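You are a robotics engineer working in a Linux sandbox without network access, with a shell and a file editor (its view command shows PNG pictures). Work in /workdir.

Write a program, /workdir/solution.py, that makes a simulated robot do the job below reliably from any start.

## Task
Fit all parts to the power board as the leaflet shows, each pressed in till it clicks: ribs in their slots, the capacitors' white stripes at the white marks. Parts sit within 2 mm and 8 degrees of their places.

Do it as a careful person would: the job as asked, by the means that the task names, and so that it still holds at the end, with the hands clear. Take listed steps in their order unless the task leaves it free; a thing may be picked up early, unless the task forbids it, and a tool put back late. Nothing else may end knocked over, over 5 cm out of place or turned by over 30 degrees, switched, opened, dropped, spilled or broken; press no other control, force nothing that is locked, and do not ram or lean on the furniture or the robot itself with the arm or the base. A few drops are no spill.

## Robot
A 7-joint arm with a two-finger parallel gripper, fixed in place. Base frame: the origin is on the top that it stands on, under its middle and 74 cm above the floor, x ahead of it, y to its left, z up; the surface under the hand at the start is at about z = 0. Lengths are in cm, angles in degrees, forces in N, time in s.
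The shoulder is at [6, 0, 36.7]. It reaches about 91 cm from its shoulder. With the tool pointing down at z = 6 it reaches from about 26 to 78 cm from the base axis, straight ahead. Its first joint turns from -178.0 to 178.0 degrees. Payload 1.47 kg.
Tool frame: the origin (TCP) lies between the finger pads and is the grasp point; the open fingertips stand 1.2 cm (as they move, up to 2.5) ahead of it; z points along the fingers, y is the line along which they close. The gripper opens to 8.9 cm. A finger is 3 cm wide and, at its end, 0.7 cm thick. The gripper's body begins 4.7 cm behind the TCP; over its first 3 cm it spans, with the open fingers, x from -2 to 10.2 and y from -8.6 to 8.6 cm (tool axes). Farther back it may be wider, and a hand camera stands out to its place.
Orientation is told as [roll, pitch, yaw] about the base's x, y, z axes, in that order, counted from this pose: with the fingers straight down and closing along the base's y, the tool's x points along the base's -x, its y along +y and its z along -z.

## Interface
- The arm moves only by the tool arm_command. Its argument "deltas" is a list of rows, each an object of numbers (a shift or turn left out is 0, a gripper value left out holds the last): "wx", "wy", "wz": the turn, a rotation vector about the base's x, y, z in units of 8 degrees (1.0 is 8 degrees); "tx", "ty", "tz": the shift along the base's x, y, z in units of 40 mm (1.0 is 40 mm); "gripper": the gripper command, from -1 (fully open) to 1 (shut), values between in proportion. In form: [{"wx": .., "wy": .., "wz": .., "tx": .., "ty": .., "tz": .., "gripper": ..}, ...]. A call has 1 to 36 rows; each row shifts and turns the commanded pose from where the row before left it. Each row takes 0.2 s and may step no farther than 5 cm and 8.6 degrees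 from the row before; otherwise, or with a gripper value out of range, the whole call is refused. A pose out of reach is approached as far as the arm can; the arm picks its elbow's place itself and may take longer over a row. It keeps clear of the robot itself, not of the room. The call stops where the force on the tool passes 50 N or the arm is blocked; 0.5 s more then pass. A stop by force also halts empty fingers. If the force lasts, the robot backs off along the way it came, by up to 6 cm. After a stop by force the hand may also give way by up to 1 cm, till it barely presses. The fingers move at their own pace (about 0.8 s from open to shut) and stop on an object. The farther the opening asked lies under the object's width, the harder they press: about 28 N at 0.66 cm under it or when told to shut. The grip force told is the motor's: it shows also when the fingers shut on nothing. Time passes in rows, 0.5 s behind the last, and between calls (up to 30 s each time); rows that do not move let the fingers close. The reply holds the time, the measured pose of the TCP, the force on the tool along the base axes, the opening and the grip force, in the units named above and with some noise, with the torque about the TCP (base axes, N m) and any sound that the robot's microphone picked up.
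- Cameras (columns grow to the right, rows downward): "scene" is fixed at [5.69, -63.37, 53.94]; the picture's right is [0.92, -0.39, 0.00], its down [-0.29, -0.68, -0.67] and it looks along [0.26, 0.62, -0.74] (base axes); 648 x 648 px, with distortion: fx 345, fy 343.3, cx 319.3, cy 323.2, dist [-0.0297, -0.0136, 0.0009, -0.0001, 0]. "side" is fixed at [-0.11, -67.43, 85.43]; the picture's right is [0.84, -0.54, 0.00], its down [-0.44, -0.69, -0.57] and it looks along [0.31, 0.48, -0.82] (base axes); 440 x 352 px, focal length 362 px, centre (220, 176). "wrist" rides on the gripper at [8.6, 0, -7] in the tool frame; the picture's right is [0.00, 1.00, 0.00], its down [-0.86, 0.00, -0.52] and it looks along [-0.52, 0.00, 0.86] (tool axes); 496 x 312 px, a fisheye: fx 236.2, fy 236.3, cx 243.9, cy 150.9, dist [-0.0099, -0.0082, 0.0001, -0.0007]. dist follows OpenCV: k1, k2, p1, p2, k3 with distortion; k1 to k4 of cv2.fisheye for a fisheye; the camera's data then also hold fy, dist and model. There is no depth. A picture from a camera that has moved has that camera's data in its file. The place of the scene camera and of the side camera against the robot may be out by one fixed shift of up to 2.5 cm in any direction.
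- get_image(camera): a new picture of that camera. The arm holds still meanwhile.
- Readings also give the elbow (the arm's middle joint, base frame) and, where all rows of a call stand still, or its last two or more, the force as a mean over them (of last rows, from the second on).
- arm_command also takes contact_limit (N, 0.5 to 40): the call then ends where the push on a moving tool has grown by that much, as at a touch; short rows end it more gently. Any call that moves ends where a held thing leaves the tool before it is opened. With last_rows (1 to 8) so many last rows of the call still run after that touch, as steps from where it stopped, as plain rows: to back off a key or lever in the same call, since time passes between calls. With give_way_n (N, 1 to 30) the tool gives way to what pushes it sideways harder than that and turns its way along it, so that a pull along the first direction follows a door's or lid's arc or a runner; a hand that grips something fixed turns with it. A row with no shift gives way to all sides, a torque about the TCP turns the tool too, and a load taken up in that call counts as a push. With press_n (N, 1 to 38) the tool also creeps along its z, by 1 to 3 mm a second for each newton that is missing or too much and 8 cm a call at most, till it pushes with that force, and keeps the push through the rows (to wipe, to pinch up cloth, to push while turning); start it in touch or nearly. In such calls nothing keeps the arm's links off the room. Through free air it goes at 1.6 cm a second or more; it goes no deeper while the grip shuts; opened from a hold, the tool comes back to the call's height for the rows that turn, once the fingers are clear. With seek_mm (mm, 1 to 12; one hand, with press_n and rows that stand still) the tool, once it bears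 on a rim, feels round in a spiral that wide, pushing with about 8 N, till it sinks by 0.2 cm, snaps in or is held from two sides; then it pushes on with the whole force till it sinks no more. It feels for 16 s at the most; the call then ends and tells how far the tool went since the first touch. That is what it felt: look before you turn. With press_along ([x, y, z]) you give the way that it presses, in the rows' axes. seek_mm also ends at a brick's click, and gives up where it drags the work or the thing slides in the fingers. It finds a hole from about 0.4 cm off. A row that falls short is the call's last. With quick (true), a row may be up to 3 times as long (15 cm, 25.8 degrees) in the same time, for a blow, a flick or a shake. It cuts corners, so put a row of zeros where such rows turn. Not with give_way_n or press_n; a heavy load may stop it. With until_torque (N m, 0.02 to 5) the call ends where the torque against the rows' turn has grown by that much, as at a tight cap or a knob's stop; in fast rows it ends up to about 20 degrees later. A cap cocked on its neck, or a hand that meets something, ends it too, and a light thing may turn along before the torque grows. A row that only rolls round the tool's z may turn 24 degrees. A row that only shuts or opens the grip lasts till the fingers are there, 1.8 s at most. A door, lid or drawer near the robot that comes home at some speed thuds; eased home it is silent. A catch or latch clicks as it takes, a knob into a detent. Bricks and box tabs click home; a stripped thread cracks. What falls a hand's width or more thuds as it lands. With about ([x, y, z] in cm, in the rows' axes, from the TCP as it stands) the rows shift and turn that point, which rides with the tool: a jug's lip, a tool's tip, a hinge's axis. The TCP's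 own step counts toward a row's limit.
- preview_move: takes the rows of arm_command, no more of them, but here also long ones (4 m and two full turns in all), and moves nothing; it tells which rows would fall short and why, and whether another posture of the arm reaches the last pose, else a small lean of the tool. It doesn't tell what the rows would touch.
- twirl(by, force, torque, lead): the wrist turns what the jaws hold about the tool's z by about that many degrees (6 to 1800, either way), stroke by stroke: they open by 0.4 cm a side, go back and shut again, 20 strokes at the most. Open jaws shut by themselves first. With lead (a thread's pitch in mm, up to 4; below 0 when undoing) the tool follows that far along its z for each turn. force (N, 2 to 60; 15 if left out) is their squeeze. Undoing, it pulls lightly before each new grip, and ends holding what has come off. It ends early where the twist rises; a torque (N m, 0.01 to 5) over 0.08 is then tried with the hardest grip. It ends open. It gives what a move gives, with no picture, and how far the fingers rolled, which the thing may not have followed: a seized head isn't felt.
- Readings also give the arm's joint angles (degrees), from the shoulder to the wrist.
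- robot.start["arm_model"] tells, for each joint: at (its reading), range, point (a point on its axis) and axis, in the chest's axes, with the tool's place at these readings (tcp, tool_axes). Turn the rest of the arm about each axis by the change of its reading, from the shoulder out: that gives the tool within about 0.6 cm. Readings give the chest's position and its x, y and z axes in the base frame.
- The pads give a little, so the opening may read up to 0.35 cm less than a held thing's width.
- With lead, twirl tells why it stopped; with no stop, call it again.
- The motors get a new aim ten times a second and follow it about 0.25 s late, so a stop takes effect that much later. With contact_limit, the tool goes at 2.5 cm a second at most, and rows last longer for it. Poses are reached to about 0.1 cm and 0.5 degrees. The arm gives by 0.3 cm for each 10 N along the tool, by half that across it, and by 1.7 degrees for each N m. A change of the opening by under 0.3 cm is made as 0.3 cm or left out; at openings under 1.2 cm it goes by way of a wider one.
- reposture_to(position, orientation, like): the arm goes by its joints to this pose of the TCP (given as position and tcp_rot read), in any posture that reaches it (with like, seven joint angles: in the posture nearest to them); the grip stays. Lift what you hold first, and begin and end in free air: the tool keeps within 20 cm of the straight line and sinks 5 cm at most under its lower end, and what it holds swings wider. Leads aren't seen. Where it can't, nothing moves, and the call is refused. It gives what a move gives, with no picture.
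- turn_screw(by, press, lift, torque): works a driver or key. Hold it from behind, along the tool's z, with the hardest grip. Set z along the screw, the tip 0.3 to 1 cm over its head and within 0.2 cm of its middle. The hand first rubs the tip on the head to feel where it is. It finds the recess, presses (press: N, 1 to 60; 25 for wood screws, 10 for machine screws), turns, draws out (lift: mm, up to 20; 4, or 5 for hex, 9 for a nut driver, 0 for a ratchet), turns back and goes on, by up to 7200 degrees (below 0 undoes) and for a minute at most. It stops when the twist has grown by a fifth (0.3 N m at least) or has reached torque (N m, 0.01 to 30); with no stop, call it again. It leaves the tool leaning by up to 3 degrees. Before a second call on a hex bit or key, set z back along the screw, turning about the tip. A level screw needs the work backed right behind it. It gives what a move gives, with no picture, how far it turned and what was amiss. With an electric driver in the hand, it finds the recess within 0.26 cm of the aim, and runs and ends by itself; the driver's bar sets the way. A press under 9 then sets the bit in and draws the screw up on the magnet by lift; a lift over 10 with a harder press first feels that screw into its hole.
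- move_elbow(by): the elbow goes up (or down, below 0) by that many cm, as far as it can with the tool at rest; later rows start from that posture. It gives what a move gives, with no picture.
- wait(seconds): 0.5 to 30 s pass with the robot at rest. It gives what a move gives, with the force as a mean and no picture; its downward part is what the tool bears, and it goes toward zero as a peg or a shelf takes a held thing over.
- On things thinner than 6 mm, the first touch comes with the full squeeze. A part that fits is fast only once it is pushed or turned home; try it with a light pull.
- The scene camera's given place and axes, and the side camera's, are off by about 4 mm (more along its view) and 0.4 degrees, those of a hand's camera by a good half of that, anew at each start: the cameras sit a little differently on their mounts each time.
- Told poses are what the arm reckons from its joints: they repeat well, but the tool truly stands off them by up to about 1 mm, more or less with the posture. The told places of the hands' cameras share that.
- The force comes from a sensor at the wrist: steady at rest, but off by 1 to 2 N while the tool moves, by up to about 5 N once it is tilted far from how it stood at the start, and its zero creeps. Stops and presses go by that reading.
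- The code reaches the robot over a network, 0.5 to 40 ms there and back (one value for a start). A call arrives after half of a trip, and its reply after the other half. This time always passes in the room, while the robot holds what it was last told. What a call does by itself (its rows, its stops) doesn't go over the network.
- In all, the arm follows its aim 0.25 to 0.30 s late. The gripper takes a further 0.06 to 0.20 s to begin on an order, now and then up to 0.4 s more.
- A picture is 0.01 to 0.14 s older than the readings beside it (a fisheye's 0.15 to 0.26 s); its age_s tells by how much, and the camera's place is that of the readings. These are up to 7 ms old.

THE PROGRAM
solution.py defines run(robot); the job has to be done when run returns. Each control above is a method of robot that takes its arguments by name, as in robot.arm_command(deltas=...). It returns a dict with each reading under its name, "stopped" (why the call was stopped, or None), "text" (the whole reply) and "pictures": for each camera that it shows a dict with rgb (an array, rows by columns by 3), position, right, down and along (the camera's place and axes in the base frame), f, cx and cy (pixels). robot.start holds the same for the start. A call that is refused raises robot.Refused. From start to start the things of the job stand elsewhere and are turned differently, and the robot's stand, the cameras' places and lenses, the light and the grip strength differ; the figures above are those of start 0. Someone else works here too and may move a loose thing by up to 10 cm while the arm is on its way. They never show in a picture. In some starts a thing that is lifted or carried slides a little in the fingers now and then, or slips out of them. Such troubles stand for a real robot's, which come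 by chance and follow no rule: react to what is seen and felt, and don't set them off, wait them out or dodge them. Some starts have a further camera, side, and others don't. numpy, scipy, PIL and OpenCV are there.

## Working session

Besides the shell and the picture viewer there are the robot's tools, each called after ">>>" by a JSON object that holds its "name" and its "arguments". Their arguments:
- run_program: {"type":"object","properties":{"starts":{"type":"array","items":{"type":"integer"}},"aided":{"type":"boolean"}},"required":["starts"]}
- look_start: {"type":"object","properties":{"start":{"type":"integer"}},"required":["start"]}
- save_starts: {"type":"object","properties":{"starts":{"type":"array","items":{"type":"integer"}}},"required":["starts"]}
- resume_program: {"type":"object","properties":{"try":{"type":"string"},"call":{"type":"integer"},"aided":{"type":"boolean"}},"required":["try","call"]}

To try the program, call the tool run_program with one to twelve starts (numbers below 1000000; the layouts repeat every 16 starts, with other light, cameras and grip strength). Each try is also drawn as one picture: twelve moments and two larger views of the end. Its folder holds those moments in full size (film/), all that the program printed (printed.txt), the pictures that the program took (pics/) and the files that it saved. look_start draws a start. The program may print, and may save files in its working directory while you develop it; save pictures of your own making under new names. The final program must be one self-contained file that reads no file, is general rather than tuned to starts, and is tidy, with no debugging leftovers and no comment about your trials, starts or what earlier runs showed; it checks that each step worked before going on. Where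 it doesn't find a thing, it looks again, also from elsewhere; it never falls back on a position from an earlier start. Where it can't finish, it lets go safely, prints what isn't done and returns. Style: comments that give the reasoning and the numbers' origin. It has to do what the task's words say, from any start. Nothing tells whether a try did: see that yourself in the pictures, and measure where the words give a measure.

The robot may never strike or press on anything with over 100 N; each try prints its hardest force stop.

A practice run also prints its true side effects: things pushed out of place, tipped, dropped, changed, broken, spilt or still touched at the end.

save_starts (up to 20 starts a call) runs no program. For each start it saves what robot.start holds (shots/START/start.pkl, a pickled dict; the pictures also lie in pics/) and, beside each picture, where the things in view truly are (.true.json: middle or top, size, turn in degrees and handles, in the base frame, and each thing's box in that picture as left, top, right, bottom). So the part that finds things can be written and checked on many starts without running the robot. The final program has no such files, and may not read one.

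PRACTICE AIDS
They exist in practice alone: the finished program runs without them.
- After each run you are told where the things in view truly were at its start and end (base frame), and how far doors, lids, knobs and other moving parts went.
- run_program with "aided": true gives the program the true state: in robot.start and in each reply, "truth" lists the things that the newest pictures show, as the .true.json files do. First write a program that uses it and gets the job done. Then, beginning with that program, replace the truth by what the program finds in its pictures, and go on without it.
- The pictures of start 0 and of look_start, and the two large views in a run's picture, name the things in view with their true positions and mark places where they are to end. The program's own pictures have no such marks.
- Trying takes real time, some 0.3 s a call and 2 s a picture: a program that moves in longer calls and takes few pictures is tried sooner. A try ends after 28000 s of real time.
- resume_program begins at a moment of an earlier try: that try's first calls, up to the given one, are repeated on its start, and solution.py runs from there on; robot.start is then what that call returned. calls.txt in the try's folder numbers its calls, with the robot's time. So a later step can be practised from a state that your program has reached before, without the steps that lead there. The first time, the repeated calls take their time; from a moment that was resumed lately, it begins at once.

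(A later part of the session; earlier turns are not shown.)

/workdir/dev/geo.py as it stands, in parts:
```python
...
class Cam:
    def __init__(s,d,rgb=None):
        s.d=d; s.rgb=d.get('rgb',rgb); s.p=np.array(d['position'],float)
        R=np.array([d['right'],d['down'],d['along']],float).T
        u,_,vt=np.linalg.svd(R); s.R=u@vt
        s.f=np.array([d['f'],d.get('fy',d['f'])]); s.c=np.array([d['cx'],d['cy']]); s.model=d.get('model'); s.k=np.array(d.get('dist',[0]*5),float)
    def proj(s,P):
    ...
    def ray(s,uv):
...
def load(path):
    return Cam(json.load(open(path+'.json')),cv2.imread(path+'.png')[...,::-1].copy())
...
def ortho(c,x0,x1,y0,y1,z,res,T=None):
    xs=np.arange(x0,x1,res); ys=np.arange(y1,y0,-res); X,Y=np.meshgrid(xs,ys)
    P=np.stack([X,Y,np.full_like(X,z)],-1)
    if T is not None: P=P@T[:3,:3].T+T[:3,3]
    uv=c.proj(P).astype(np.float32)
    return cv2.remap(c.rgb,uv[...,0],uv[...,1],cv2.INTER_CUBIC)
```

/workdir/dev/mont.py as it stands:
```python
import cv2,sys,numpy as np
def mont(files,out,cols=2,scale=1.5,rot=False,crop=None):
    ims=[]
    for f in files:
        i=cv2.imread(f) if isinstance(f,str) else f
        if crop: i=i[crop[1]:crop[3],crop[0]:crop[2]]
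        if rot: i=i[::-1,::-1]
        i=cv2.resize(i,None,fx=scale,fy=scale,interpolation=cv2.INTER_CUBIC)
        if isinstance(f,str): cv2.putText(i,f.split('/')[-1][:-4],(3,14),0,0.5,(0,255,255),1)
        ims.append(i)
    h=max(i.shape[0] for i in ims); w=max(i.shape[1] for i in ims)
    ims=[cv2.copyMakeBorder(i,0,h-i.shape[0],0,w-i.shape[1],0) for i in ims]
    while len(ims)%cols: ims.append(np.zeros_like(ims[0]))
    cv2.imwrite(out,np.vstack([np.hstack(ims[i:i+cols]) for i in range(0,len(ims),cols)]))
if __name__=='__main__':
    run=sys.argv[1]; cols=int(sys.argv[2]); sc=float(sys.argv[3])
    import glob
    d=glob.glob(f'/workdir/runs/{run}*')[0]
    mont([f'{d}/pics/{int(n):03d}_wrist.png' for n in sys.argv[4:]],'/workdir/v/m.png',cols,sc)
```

```bash
cd /workdir; grep -E "^(jump|refused|skip|no ik|tip)" runs/003_start15/printed.txt | cut -c1-220 | awk 'NR%3==0 || !/^jump/'; ls runs/003_start15; python3 -c "
import sys; sys.path.insert(0,'dev')
from mont import *
import pickle
L=pickle.load(open('runs/003_start15/log.pkl','rb')); print([l[0] for l in L])
L2=pickle.load(open('runs/003_start15/log2.pkl','rb'))
mont([l[1]['rgb'][...,::-1] for l in L2 if l[0]=='hand'],'v/m.png',4,0.75)
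"
```

```text
jump [-0.03  0.04 -0.04] dq 94.0 q [-138.   74.  101.  152.  -71.   90.   13.] off [-1. -2. -0.  0.  1. -2. -1.] dt 2.7 real 1.1 None
jump [ 0.    0.01 -0.02] dq 62.0 q [-13.   6.   0. 144.  75.  17.  74.] off [-2. -0.  2.  0. -0. -0.  0.] dt 2.1 real 0.8 None
jump [ 0.05 -0.01  0.  ] dq 93.0 q [ -17.    9.    0.  138.  -16.   28. -115.] off [-4. -0.  4.  0. -1. -0.  1.] dt 2.6 real 1.1 None
jump [-0.03  0.05 -0.03] dq 91.0 q [-24.  61.  -0.  49.  11.  73.  73.] off [-1. -0.  2.  1. -2. -1.  0.] dt 2.6 real 1.1 None
jump [ 0.03 -0.01 -0.01] dq 75.0 q [-26.  33.   0. 101. -21.  42.  80.] off [ 1.  0. -1.  0.  1. -0. -1.] dt 2.4 real 1.0 None
jump [ 0.03 -0.04  0.02] dq 274.0 q [-45.  15.   0. 126. -10.  47. 142.] off [ 4.  0. -4.  0.  1. -0. -1.] dt 6.1 real 2.5 None
jump [0.01 0.04 0.  ] dq 85.0 q [ -50.   15.    1.  125.    9.   48. -145.] off [-0. -0.  0.  0.  0. -0.  0.] dt 2.4 real 1.0 None
jump [0.02 0.01 0.01] dq 200.0 q [-57.   0.  -2. 147.   9.  30. -66.] off [ 1.  0. -1. -0. -1.  0.  0.] dt 4.7 real 2.2 None
jump [-0.03 -0.05 -0.01] dq 87.0 q [-42.  17.  -0. 123.  -5.  44. 141.] off [ 2.  0. -3.  0.  1.  0. -1.] dt 2.5 real 1.0 None
jump [ 0.01 -0.   -0.04] dq 196.0 q [-35.  13.   0. 130.  -7.  34.  61.] off [ 2. -0. -2.  0.  1. -0. -1.] dt 4.7 real 1.8 None
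jump [0.03 0.04 0.01] dq 174.0 q [-75.  -6.  -2. 152. -15.  38. 125.] off [ 4. -0. -4.  0. -0. -0.  1.] dt 4.2 real 1.8 None
jump [0.07 0.01 0.  ] dq 142.0 q [-85.   0.   0. 144.   4.  45.  13.] off [ 13.  -0. -13.   0.  -0.  -0.   0.] dt 4.2 real 1.9 None
jump [ 0.04  0.05 -0.06] dq 79.0 q [   5.  -52.  -88.  142.  -53.   67. -124.] off [-0.  1. -0.  0.  1. -1. -1.] dt 2.4 real 1.1 None
refused it found no way there; nothing moved [  44.    7.    1.   88.   -0.   85. -135.]
jump [-0.01  0.07  0.05] dq 263.0 q [ 43.   7.   2.  88.  -0.  85. 135.] off [-3. -0.  4.  0. -1. -0.  1.] dt 6.0 real 2.5 None
jump [0.02 0.   0.03] dq 91.0 q [45.  7.  0. 88. -0. 85. 45.] off [-2. -0.  2.  0. -0. -0.  0.] dt 2.7 real 1.2 None
jump [-0.02  0.03  0.06] dq 189.0 q [-37.  12.  42. 139. 165. -33.  17.] off [-2.  0.  2.  0. -1. -0.  2.] dt 5.2 real 2.1 None
tip 8.88 [33.07, -0.04, 1.23] [0.32, -0.44, 0.18]
tip 6.68 [32.97, 0.01, 1.96] [0.31, -0.3, 0.44]
tip 4.41 [33.04, -0.0, 2.37] [0.13, -0.46, -0.1]
tip 3.13 [32.96, 0.02, 2.48] [0.27, -0.32, 0.06]
tip 2.21 [32.99, -0.04, 2.53] [0.04, -0.48, 0.11]
tip 1.32 [33.02, -0.03, 2.53] [0.2, -0.18, 0.07]
tip 0.61 [33.01, 0.01, 2.49] [0.26, -0.14, 0.11]
tip 0.0 [33.02, 0.05, 2.43] [0.15, -0.26, 0.16]
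calls.txt
film
film.png
log.pkl
log2.pkl
pics
printed.txt
solution.py
['choke', 'choke', 'choke', 'choke', 'relay', 'relay', 'relay', 'relay', 'relay', 'relay', 'relay', 'relay', 'cap', 'cap', 'cap', 'blockA', 'blockA', 'blockA', 'blockA', 'board', 'board', 'board', 'board', 'board', 'board', 'board', 'board', 'board', 'board', 'board', 'board', 'board', 'board', 'board', 'board', 'board', 'board', 'board', 'blockB', 'blockB', 'blockB', 'blockB', 'blockB', 'blockB', 'blockB', 'blockB']
```

View /workdir/v/m.png

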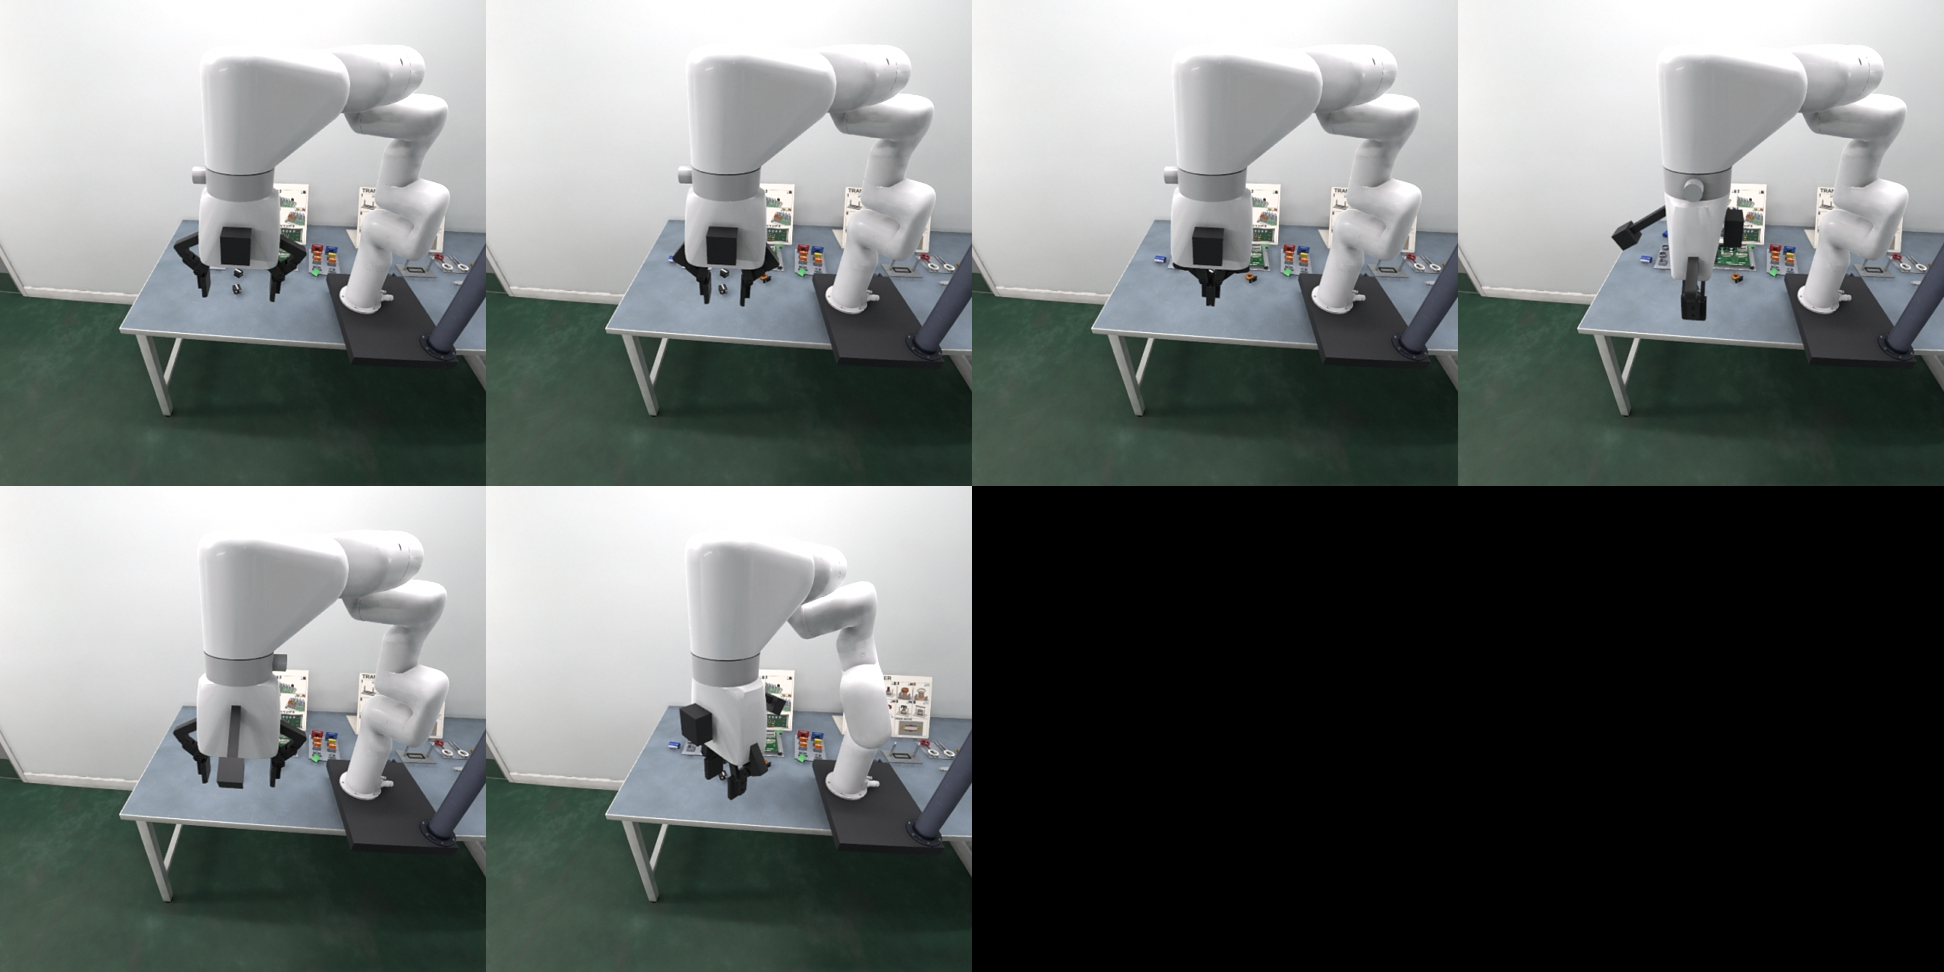

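```bash
cd /workdir; cat >> dev/geo.py <<'EOF'
R0=np.diag([-1.,1.,-1.])
def toolT(o):
    T=np.eye(4); T[:3,:3]=Rot.from_euler('xyz',o['tcp_rot'],degrees=True).as_matrix()@R0; T[:3,3]=o['position']; return T
def grid(im,x0,x1,y0,y1,res,step=1,lab=2,alpha=.35):
    im=np.ascontiguousarray(im[...,::-1]); g=im.copy()
    for x in np.arange(np.ceil(x0/step)*step,x1,step):
        u=int(round((x-x0)/res)); cv2.line(g,(u,0),(u,im.shape[0]),(0,255,255) if abs(x)>1e-6 else (0,0,255),1)
    for y in np.arange(np.ceil(y0/step)*step,y1,step):
        v=int(round((y1-y)/res)); cv2.line(g,(0,v),(im.shape[1],v),(0,255,255) if abs(y)>1e-6 else (0,0,255),1)
    im=cv2.addWeighted(im,1-alpha,g,alpha,0)
    for x in np.arange(np.ceil(x0/lab)*lab,x1,lab): cv2.putText(im,'%g'%x,(int((x-x0)/res)-5,11),0,.4,(255,0,255),1)
    for y in np.arange(np.ceil(y0/lab)*lab,y1,lab): cv2.putText(im,'%g'%y,(1,int((y1-y)/res)+4),0,.4,(255,0,255),1)
    return im
EOF
python3 -c "
import sys; sys.path.insert(0,'dev')
from geo import *
L=pickle.load(open('runs/003_start15/log2.pkl','rb'))
ims=[]
for i,pl in ((0,'y'),(1,'y'),(2,'y'),(3,'x')):
    c=Cam(L[i][1]); T=toolT(L[i][2]); print(L[i][2]['gripper_width'],(c.p-T[:3,3])@T[:3,:3])
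    M=np.eye(4); M[:3,0]=[0,1,0] if pl=='y' else [1,0,0]; M[:3,1]=[0,0,-1]; M[:3,2]=np.cross(M[:3,0],M[:3,1])
    ims.append(grid(ortho(c,-11,11.5,-4,32,0,.045,T@M),-11,11.5,-4,32,.045,1,2,.2))
cv2.imwrite('v/m.png',np.hstack(ims))
"
python3 -c "
import sys; sys.path.insert(0,'dev')
from mont import *
import pickle
L=pickle.load(open('runs/003_start15/log.pkl','rb'))
mont([l[1]['rgb'][...,::-1] for l in L[:15]],'v/m2.png',5,2.6,False,(174,20,314,160))
"
```

```text
8.88 [-26.96592721   2.26887977 -25.26807381]
4.43 [-26.93         2.19209151 -25.18780528]
0.0 [-26.84         2.16209169 -25.18770056]
8.88 [ -2.36698071 -27.00360555 -25.0758926 ]
```

View /workdir/v/m.png

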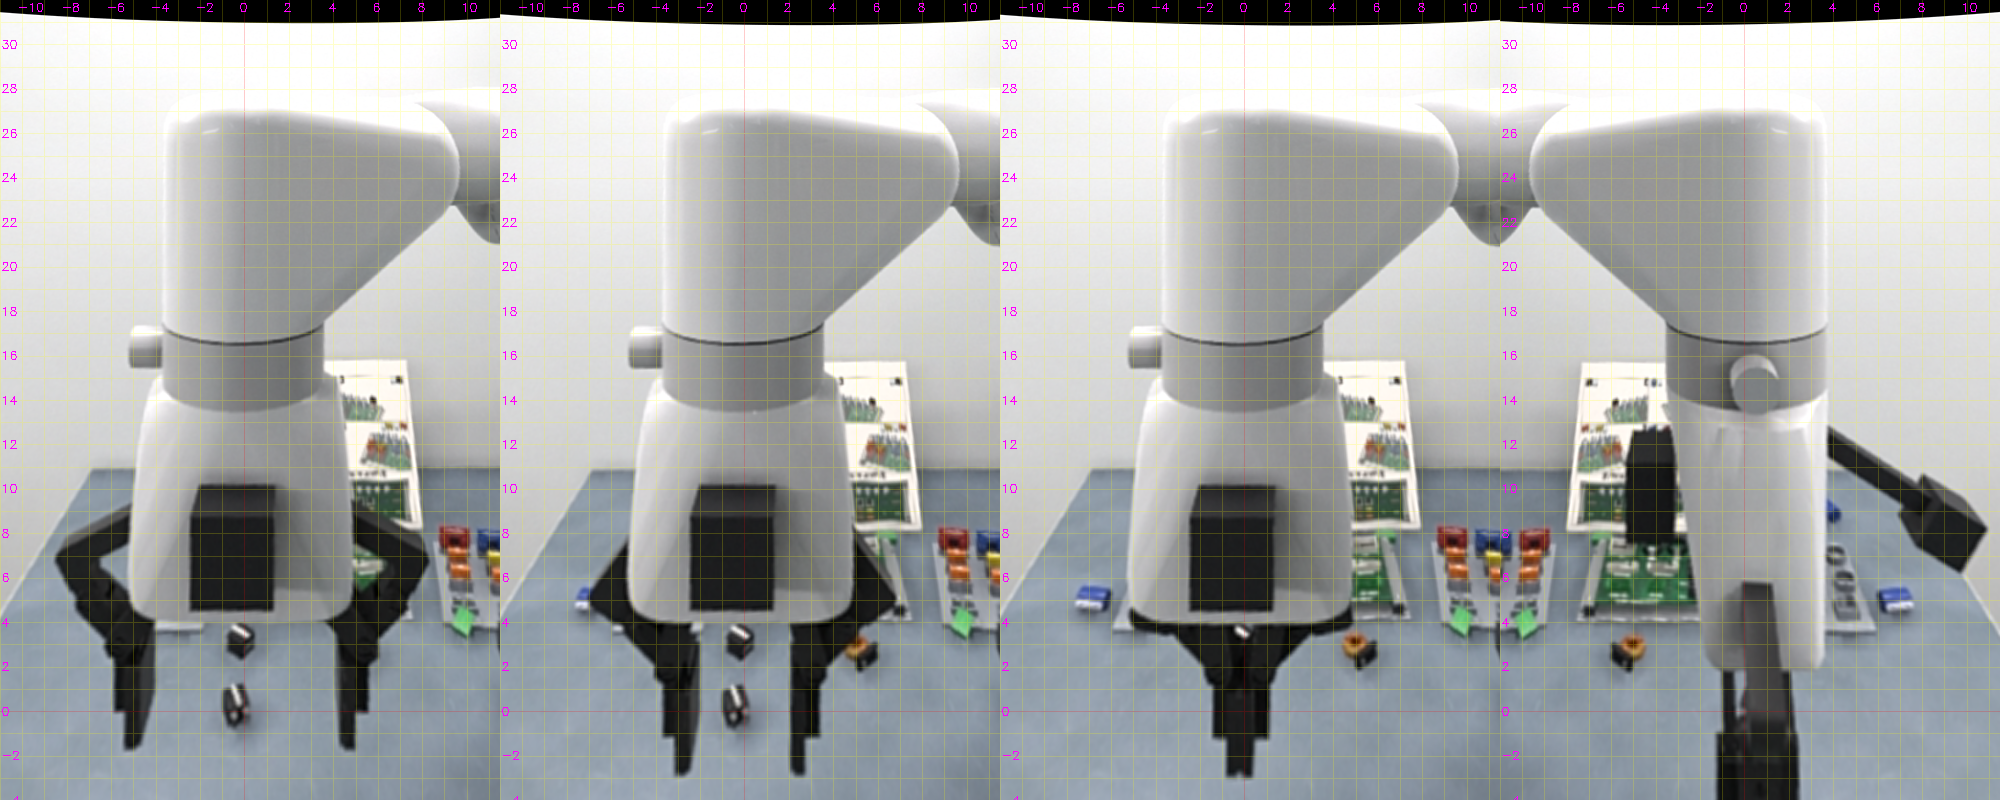

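View /workdir/v/m2.png

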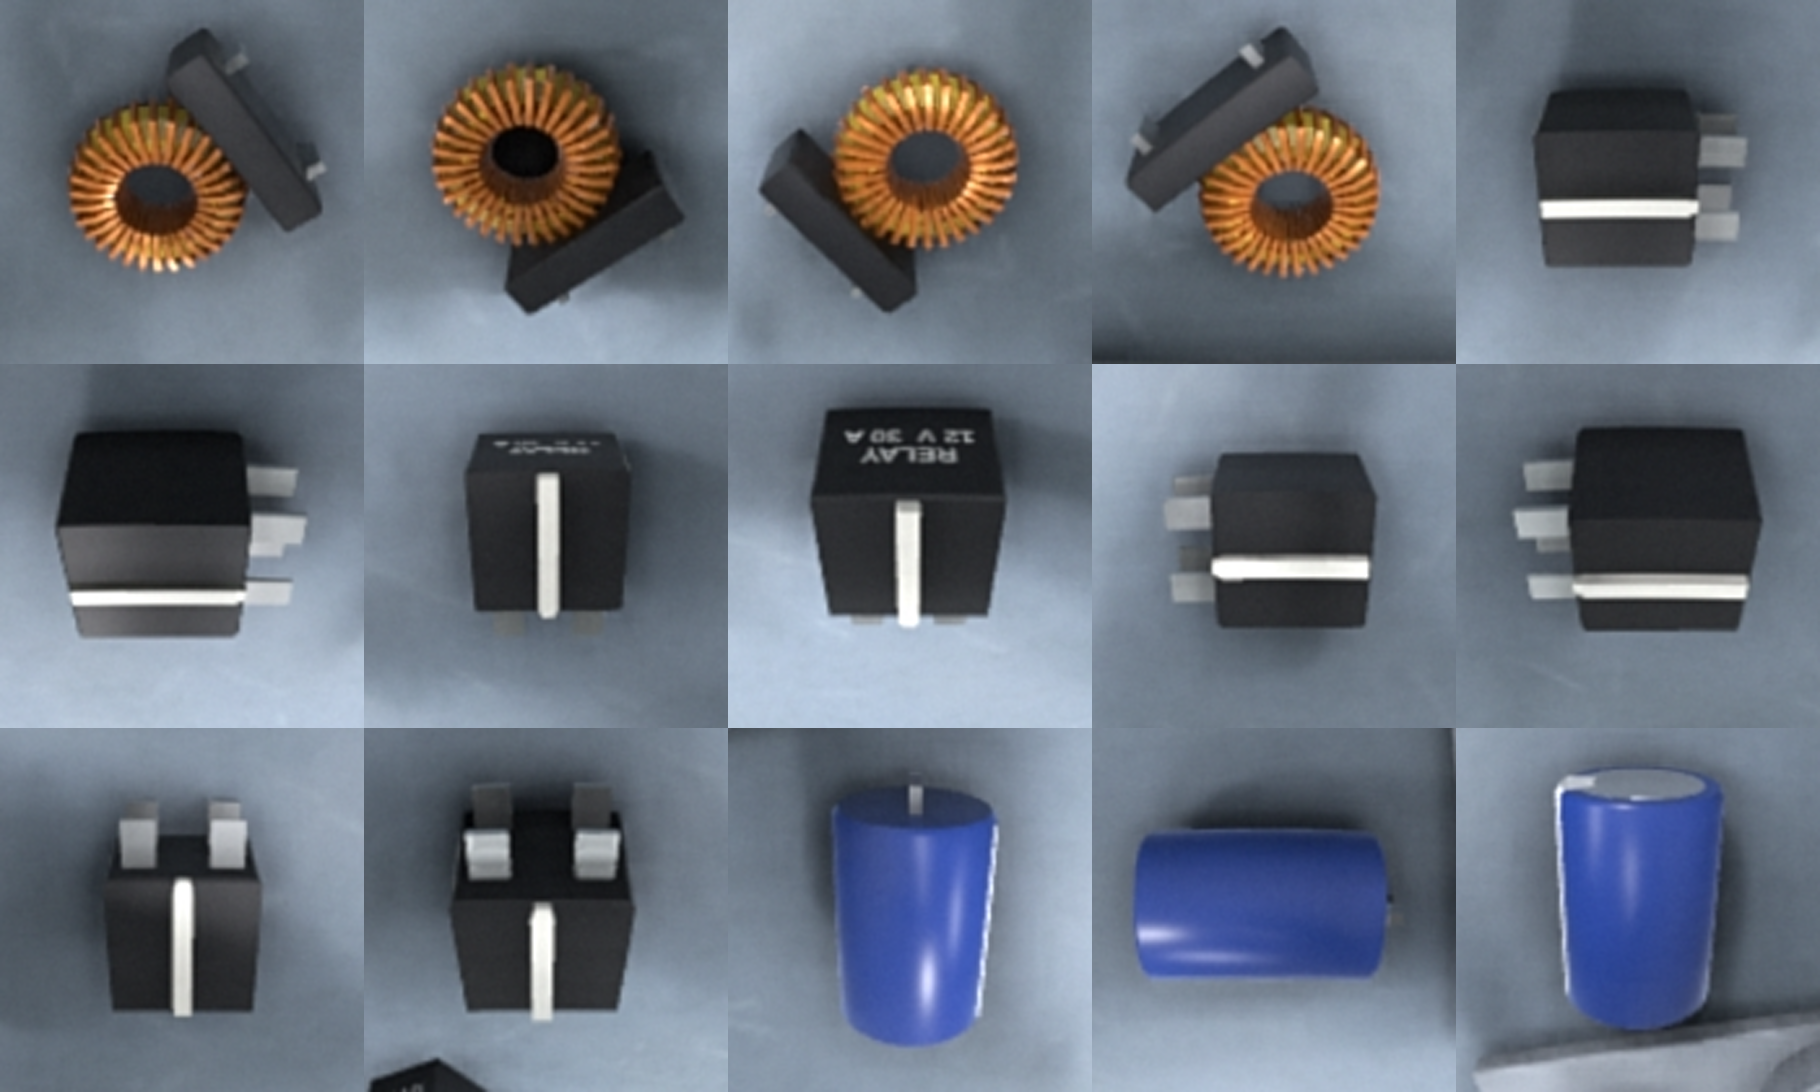

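```bash
cd /workdir; cat > dev/ba.py <<'EOF'
import sys; sys.path.insert(0,'/workdir/dev')
from geo import *
from scipy.optimize import least_squares
L=pickle.load(open('runs/003_start15/log.pkl','rb'))
cams=[Cam(l[1]) for l in L if l[0]=='board']
x0,x1,y0,y1,res=22,52,-46,-22,.05
Z=2.0
def usable(c,uv):
    return (uv[...,0]>60)&(uv[...,0]<430)&(uv[...,1]>6)&(uv[...,1]<280)&~((uv[...,1]>175)&(np.abs(uv[...,0]-244)>80))
O=[cv2.cvtColor(ortho(c,x0,x1,y0,y1,Z,res),cv2.COLOR_RGB2GRAY) for c in cams]
def nrm(g):
    g=np.log(g.astype(np.float32)+10); d=cv2.GaussianBlur(g,(0,0),1)-cv2.GaussianBlur(g,(0,0),6); return d
N=[nrm(o) for o in O]
def W(p): return np.array([x0+p[0]*res,y1-p[1]*res,Z])
tracks=[]
for ref in range(4,len(cams),2):
    pts=cv2.goodFeaturesToTrack(N[ref],120,.05,10,blockSize=7).reshape(-1,2).astype(int)
    for p in pts:
        if not(30<p[0]<570 and 30<p[1]<450) or not usable(cams[ref],cams[ref].proj(W(p))): continue
        t=N[ref][p[1]-9:p[1]+10,p[0]-9:p[0]+10]; obs=[(ref,cams[ref].proj(W(p)))]
        for j in range(len(cams)):
            if j==ref or not usable(cams[j],cams[j].proj(W(p))): continue
            r=cv2.matchTemplate(N[j][p[1]-25:p[1]+26,p[0]-25:p[0]+26],t,cv2.TM_CCOEFF_NORMED); _,m,_,(u,v)=cv2.minMaxLoc(r)
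            if m>.88 and 0<u<32 and 0<v<32:
                du=.5*(r[v,u-1]-r[v,u+1])/(r[v,u-1]-2*m+r[v,u+1]); dv=.5*(r[v-1,u]-r[v+1,u])/(r[v-1,u]-2*m+r[v+1,u])
                obs.append((j,cams[j].proj(W(p+[u-16+du,v-16+dv]))))
        if len(obs)>=7: tracks.append(obs)
print(len(tracks))
ti=np.concatenate([[i]*len(t) for i,t in enumerate(tracks)]); ci=np.array([o[0] for t in tracks for o in t]); uv=np.array([o[1] for t in tracks for o in t])
rc=np.array([cams[j].ray(u)@cams[j].R for j,u in zip(ci,uv)]); Rs=np.array([c.R for c in cams]); Ps=np.array([c.p for c in cams]); n=len(cams)
w=np.ones(len(ti))
def res_(x,full=False):
    d=x[6:].reshape(n,3) if len(x)>6 else np.zeros((n,3))
    R=Rs@Rot.from_rotvec(x[3:6]*.01).as_matrix(); P=(Ps+Rs@x[:3]+d)[ci]; r=np.einsum('nij,nj->ni',R[ci],rc)
    M=(np.eye(3)-r[:,:,None]*r[:,None])*w[:,None,None]; A=np.zeros((len(tracks),3,3)); b=np.zeros((len(tracks),3))
    np.add.at(A,ti,M); np.add.at(b,ti,np.einsum('nij,nj->ni',M,P)); X=np.linalg.solve(A,b[...,None])[...,0]
    v=X[ti]-P; e=np.cross(v/np.linalg.norm(v,axis=1)[:,None],r)*236
    if full: return e,X
    return np.r_[(e*np.sqrt(w)[:,None]).ravel(),d.ravel()*20]
for x in (np.zeros(6),None):
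    if x is None: x=np.r_[xs,np.zeros(3*n)]
    for it in range(5):
        x=least_squares(res_,x,max_nfev=4).x; e,X=res_(x,True); en=np.linalg.norm(e,axis=1); w=1/(1+(en/.4)**2)**2+1e-6
    xs=x[:6]; print(np.round(x[:6],3),np.median(en))
print(np.round(x[6:].reshape(n,3),3).T)
print(np.histogram(X[:,2],np.arange(1,3.6,.05)))
np.save('dev/he15.npy',xs)
EOF
python3 dev/ba.py
```

```text
247
[-0.     0.093  0.221  0.2    0.467 -0.053] 0.2459311231296197
[ 0.005  0.11   0.172  0.161  0.441 -0.12 ] 0.15086161327082945
[[ 0.007 -0.008  0.004  0.003 -0.005  0.006 -0.006  0.017 -0.    -0.008
  -0.036  0.013  0.014 -0.005 -0.021  0.027  0.008 -0.007 -0.004]
 [ 0.007  0.018 -0.02   0.023 -0.022  0.008 -0.022 -0.014 -0.015  0.001
   0.054  0.     0.003 -0.003 -0.006 -0.027 -0.003  0.012  0.007]
 [-0.009 -0.007  0.002 -0.009  0.014 -0.014 -0.003  0.003  0.009  0.003
   0.002  0.022  0.     0.004 -0.005  0.008 -0.007 -0.008 -0.005]]
(array([  0,   0,   0,   0,   0,   0,   0,   0,   0,   0,   0,   0,   0,
         0,   0,   0,   0,   0,   0,   0,   0,   1,   0,   0,   0,   1,
         0,   0,   0,   6, 162,  41,   2,   1,   1,   0,   1,   1,   1,
         2,   0,   0,   1,   4,   1,   1,   4,   7,   7,   0,   0]), array([1.  , 1.05, 1.1 , 1.15, 1.2 , 1.25, 1.3 , 1.35, 1.4 , 1.45, 1.5 ,
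       1.55, 1.6 , 1.65, 1.7 , 1.75, 1.8 , 1.85, 1.9 , 1.95, 2.  , 2.05,
       2.1 , 2.15, 2.2 , 2.25, 2.3 , 2.35, 2.4 , 2.45, 2.5 , 2.55, 2.6 ,
       2.65, 2.7 , 2.75, 2.8 , 2.85, 2.9 , 2.95, 3.  , 3.05, 3.1 , 3.15,
       3.2 , 3.25, 3.3 , 3.35, 3.4 , 3.45, 3.5 , 3.55]))
```

```bash
cd /workdir; cat >> dev/geo.py <<'EOF'
def fix(c,x):
    c.p=c.p+c.R@x[:3]; c.R=c.R@Rot.from_rotvec(x[3:6]*.01).as_matrix(); return c
def usable(uv):
    return (uv[...,0]>60)&(uv[...,0]<430)&(uv[...,1]>3)&(uv[...,1]<280)&~((uv[...,1]>178)&(np.abs(uv[...,0]-244)>80))
def medortho(cams,x0,x1,y0,y1,z,res,T=np.eye(4),maxang=90):
    xs=np.arange(x0,x1,res); ys=np.arange(y1,y0,-res); X,Y=np.meshgrid(xs,ys)
    P=np.stack([X,Y,np.full_like(X,z)],-1)@T[:3,:3].T+T[:3,3]; S=0;Wt=0
    for c in cams:
        uv=c.proj(P).astype(np.float32); o=cv2.remap(c.rgb,uv[...,0],uv[...,1],cv2.INTER_CUBIC).astype(np.float32)
        v=c.p-P; d=np.linalg.norm(v,axis=-1); w=usable(uv)*(v@T[:3,2]/d).clip(0)**maxang/d**4*1e5
        S=S+o*w[...,None]; Wt=Wt+w
    return (S/(Wt[...,None]+1e-30)).clip(0,255).astype(np.uint8)
def TT(x,y,z,yaw):
    T=np.eye(4); T[:3,:3]=Rot.from_euler('z',yaw,degrees=True).as_matrix(); T[:3,3]=x,y,z; return T
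def gam(i,g=.6): return (255*(i/255.)**g).astype(np.uint8)
EOF
python3 -c "
import sys; sys.path.insert(0,'dev')
from geo import *
L=pickle.load(open('runs/003_start15/log.pkl','rb')); x=np.load('dev/he15.npy')
cams=[fix(Cam(l[1]),x) for l in L if l[0]=='board']
T=TT(36.5,-33.8,0,180)
o=medortho(cams,-14,14,-9.5,9.5,3.35,.016,T,30)
cv2.imwrite('v/m.png',grid(gam(o),-14,14,-9.5,9.5,.016,1,1,.25))
"
```

```text
(no output)
```

View /workdir/v/m.png

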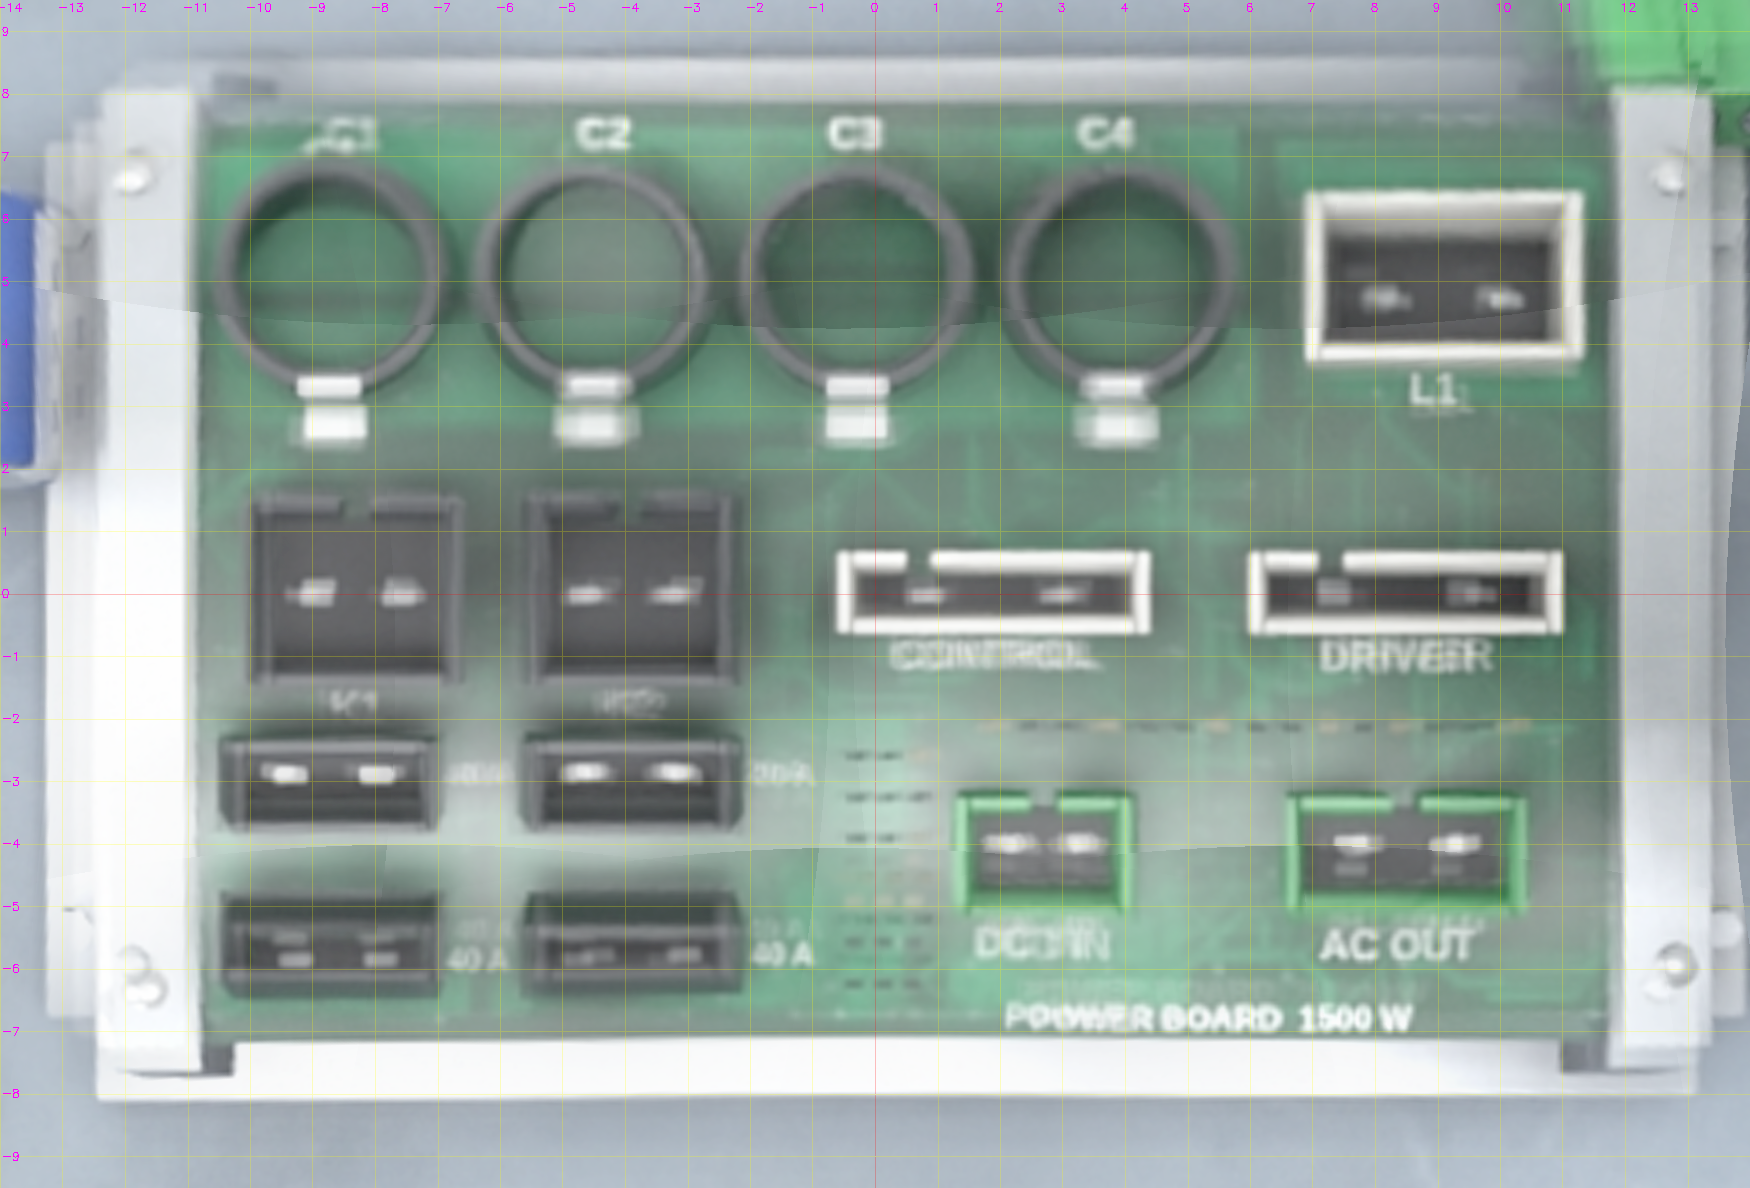

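```bash
cd /workdir; python3 -c "
import sys; sys.path.insert(0,'dev')
from geo import *
L=pickle.load(open('runs/003_start15/log.pkl','rb')); x=np.load('dev/he15.npy')
import glob
for s in range(16):
  for f in glob.glob(f'shots/{s}/pics/*.true.json'):
    for t in json.load(open(f))['things']:
        if t['name']=='kitting block' and s==15: print(t)
A=[fix(Cam(l[1]),x) for l in L if l[0]=='blockA']
B=[fix(Cam(l[1]),x) for l in L if l[0]=='blockB']
o=medortho(A,-8,8,-10.5,10.5,2.3,.02,TT(59.5,-33,0,180),6)
o2=medortho(B,-8,8,-10.5,10.5,2.3,.02,TT(9.8,-32.9,0,171),6)
cv2.imwrite('v/m.png',np.hstack([grid(i,-8,8,-10.5,10.5,.02,1,1,.2) for i in (o,o2)]))
from mont import *
mont([c.rgb[...,::-1] for c in B[:6]],'v/m2.png',3,2.2,False,(110,0,390,230))
"
```

```text
(no output)
```

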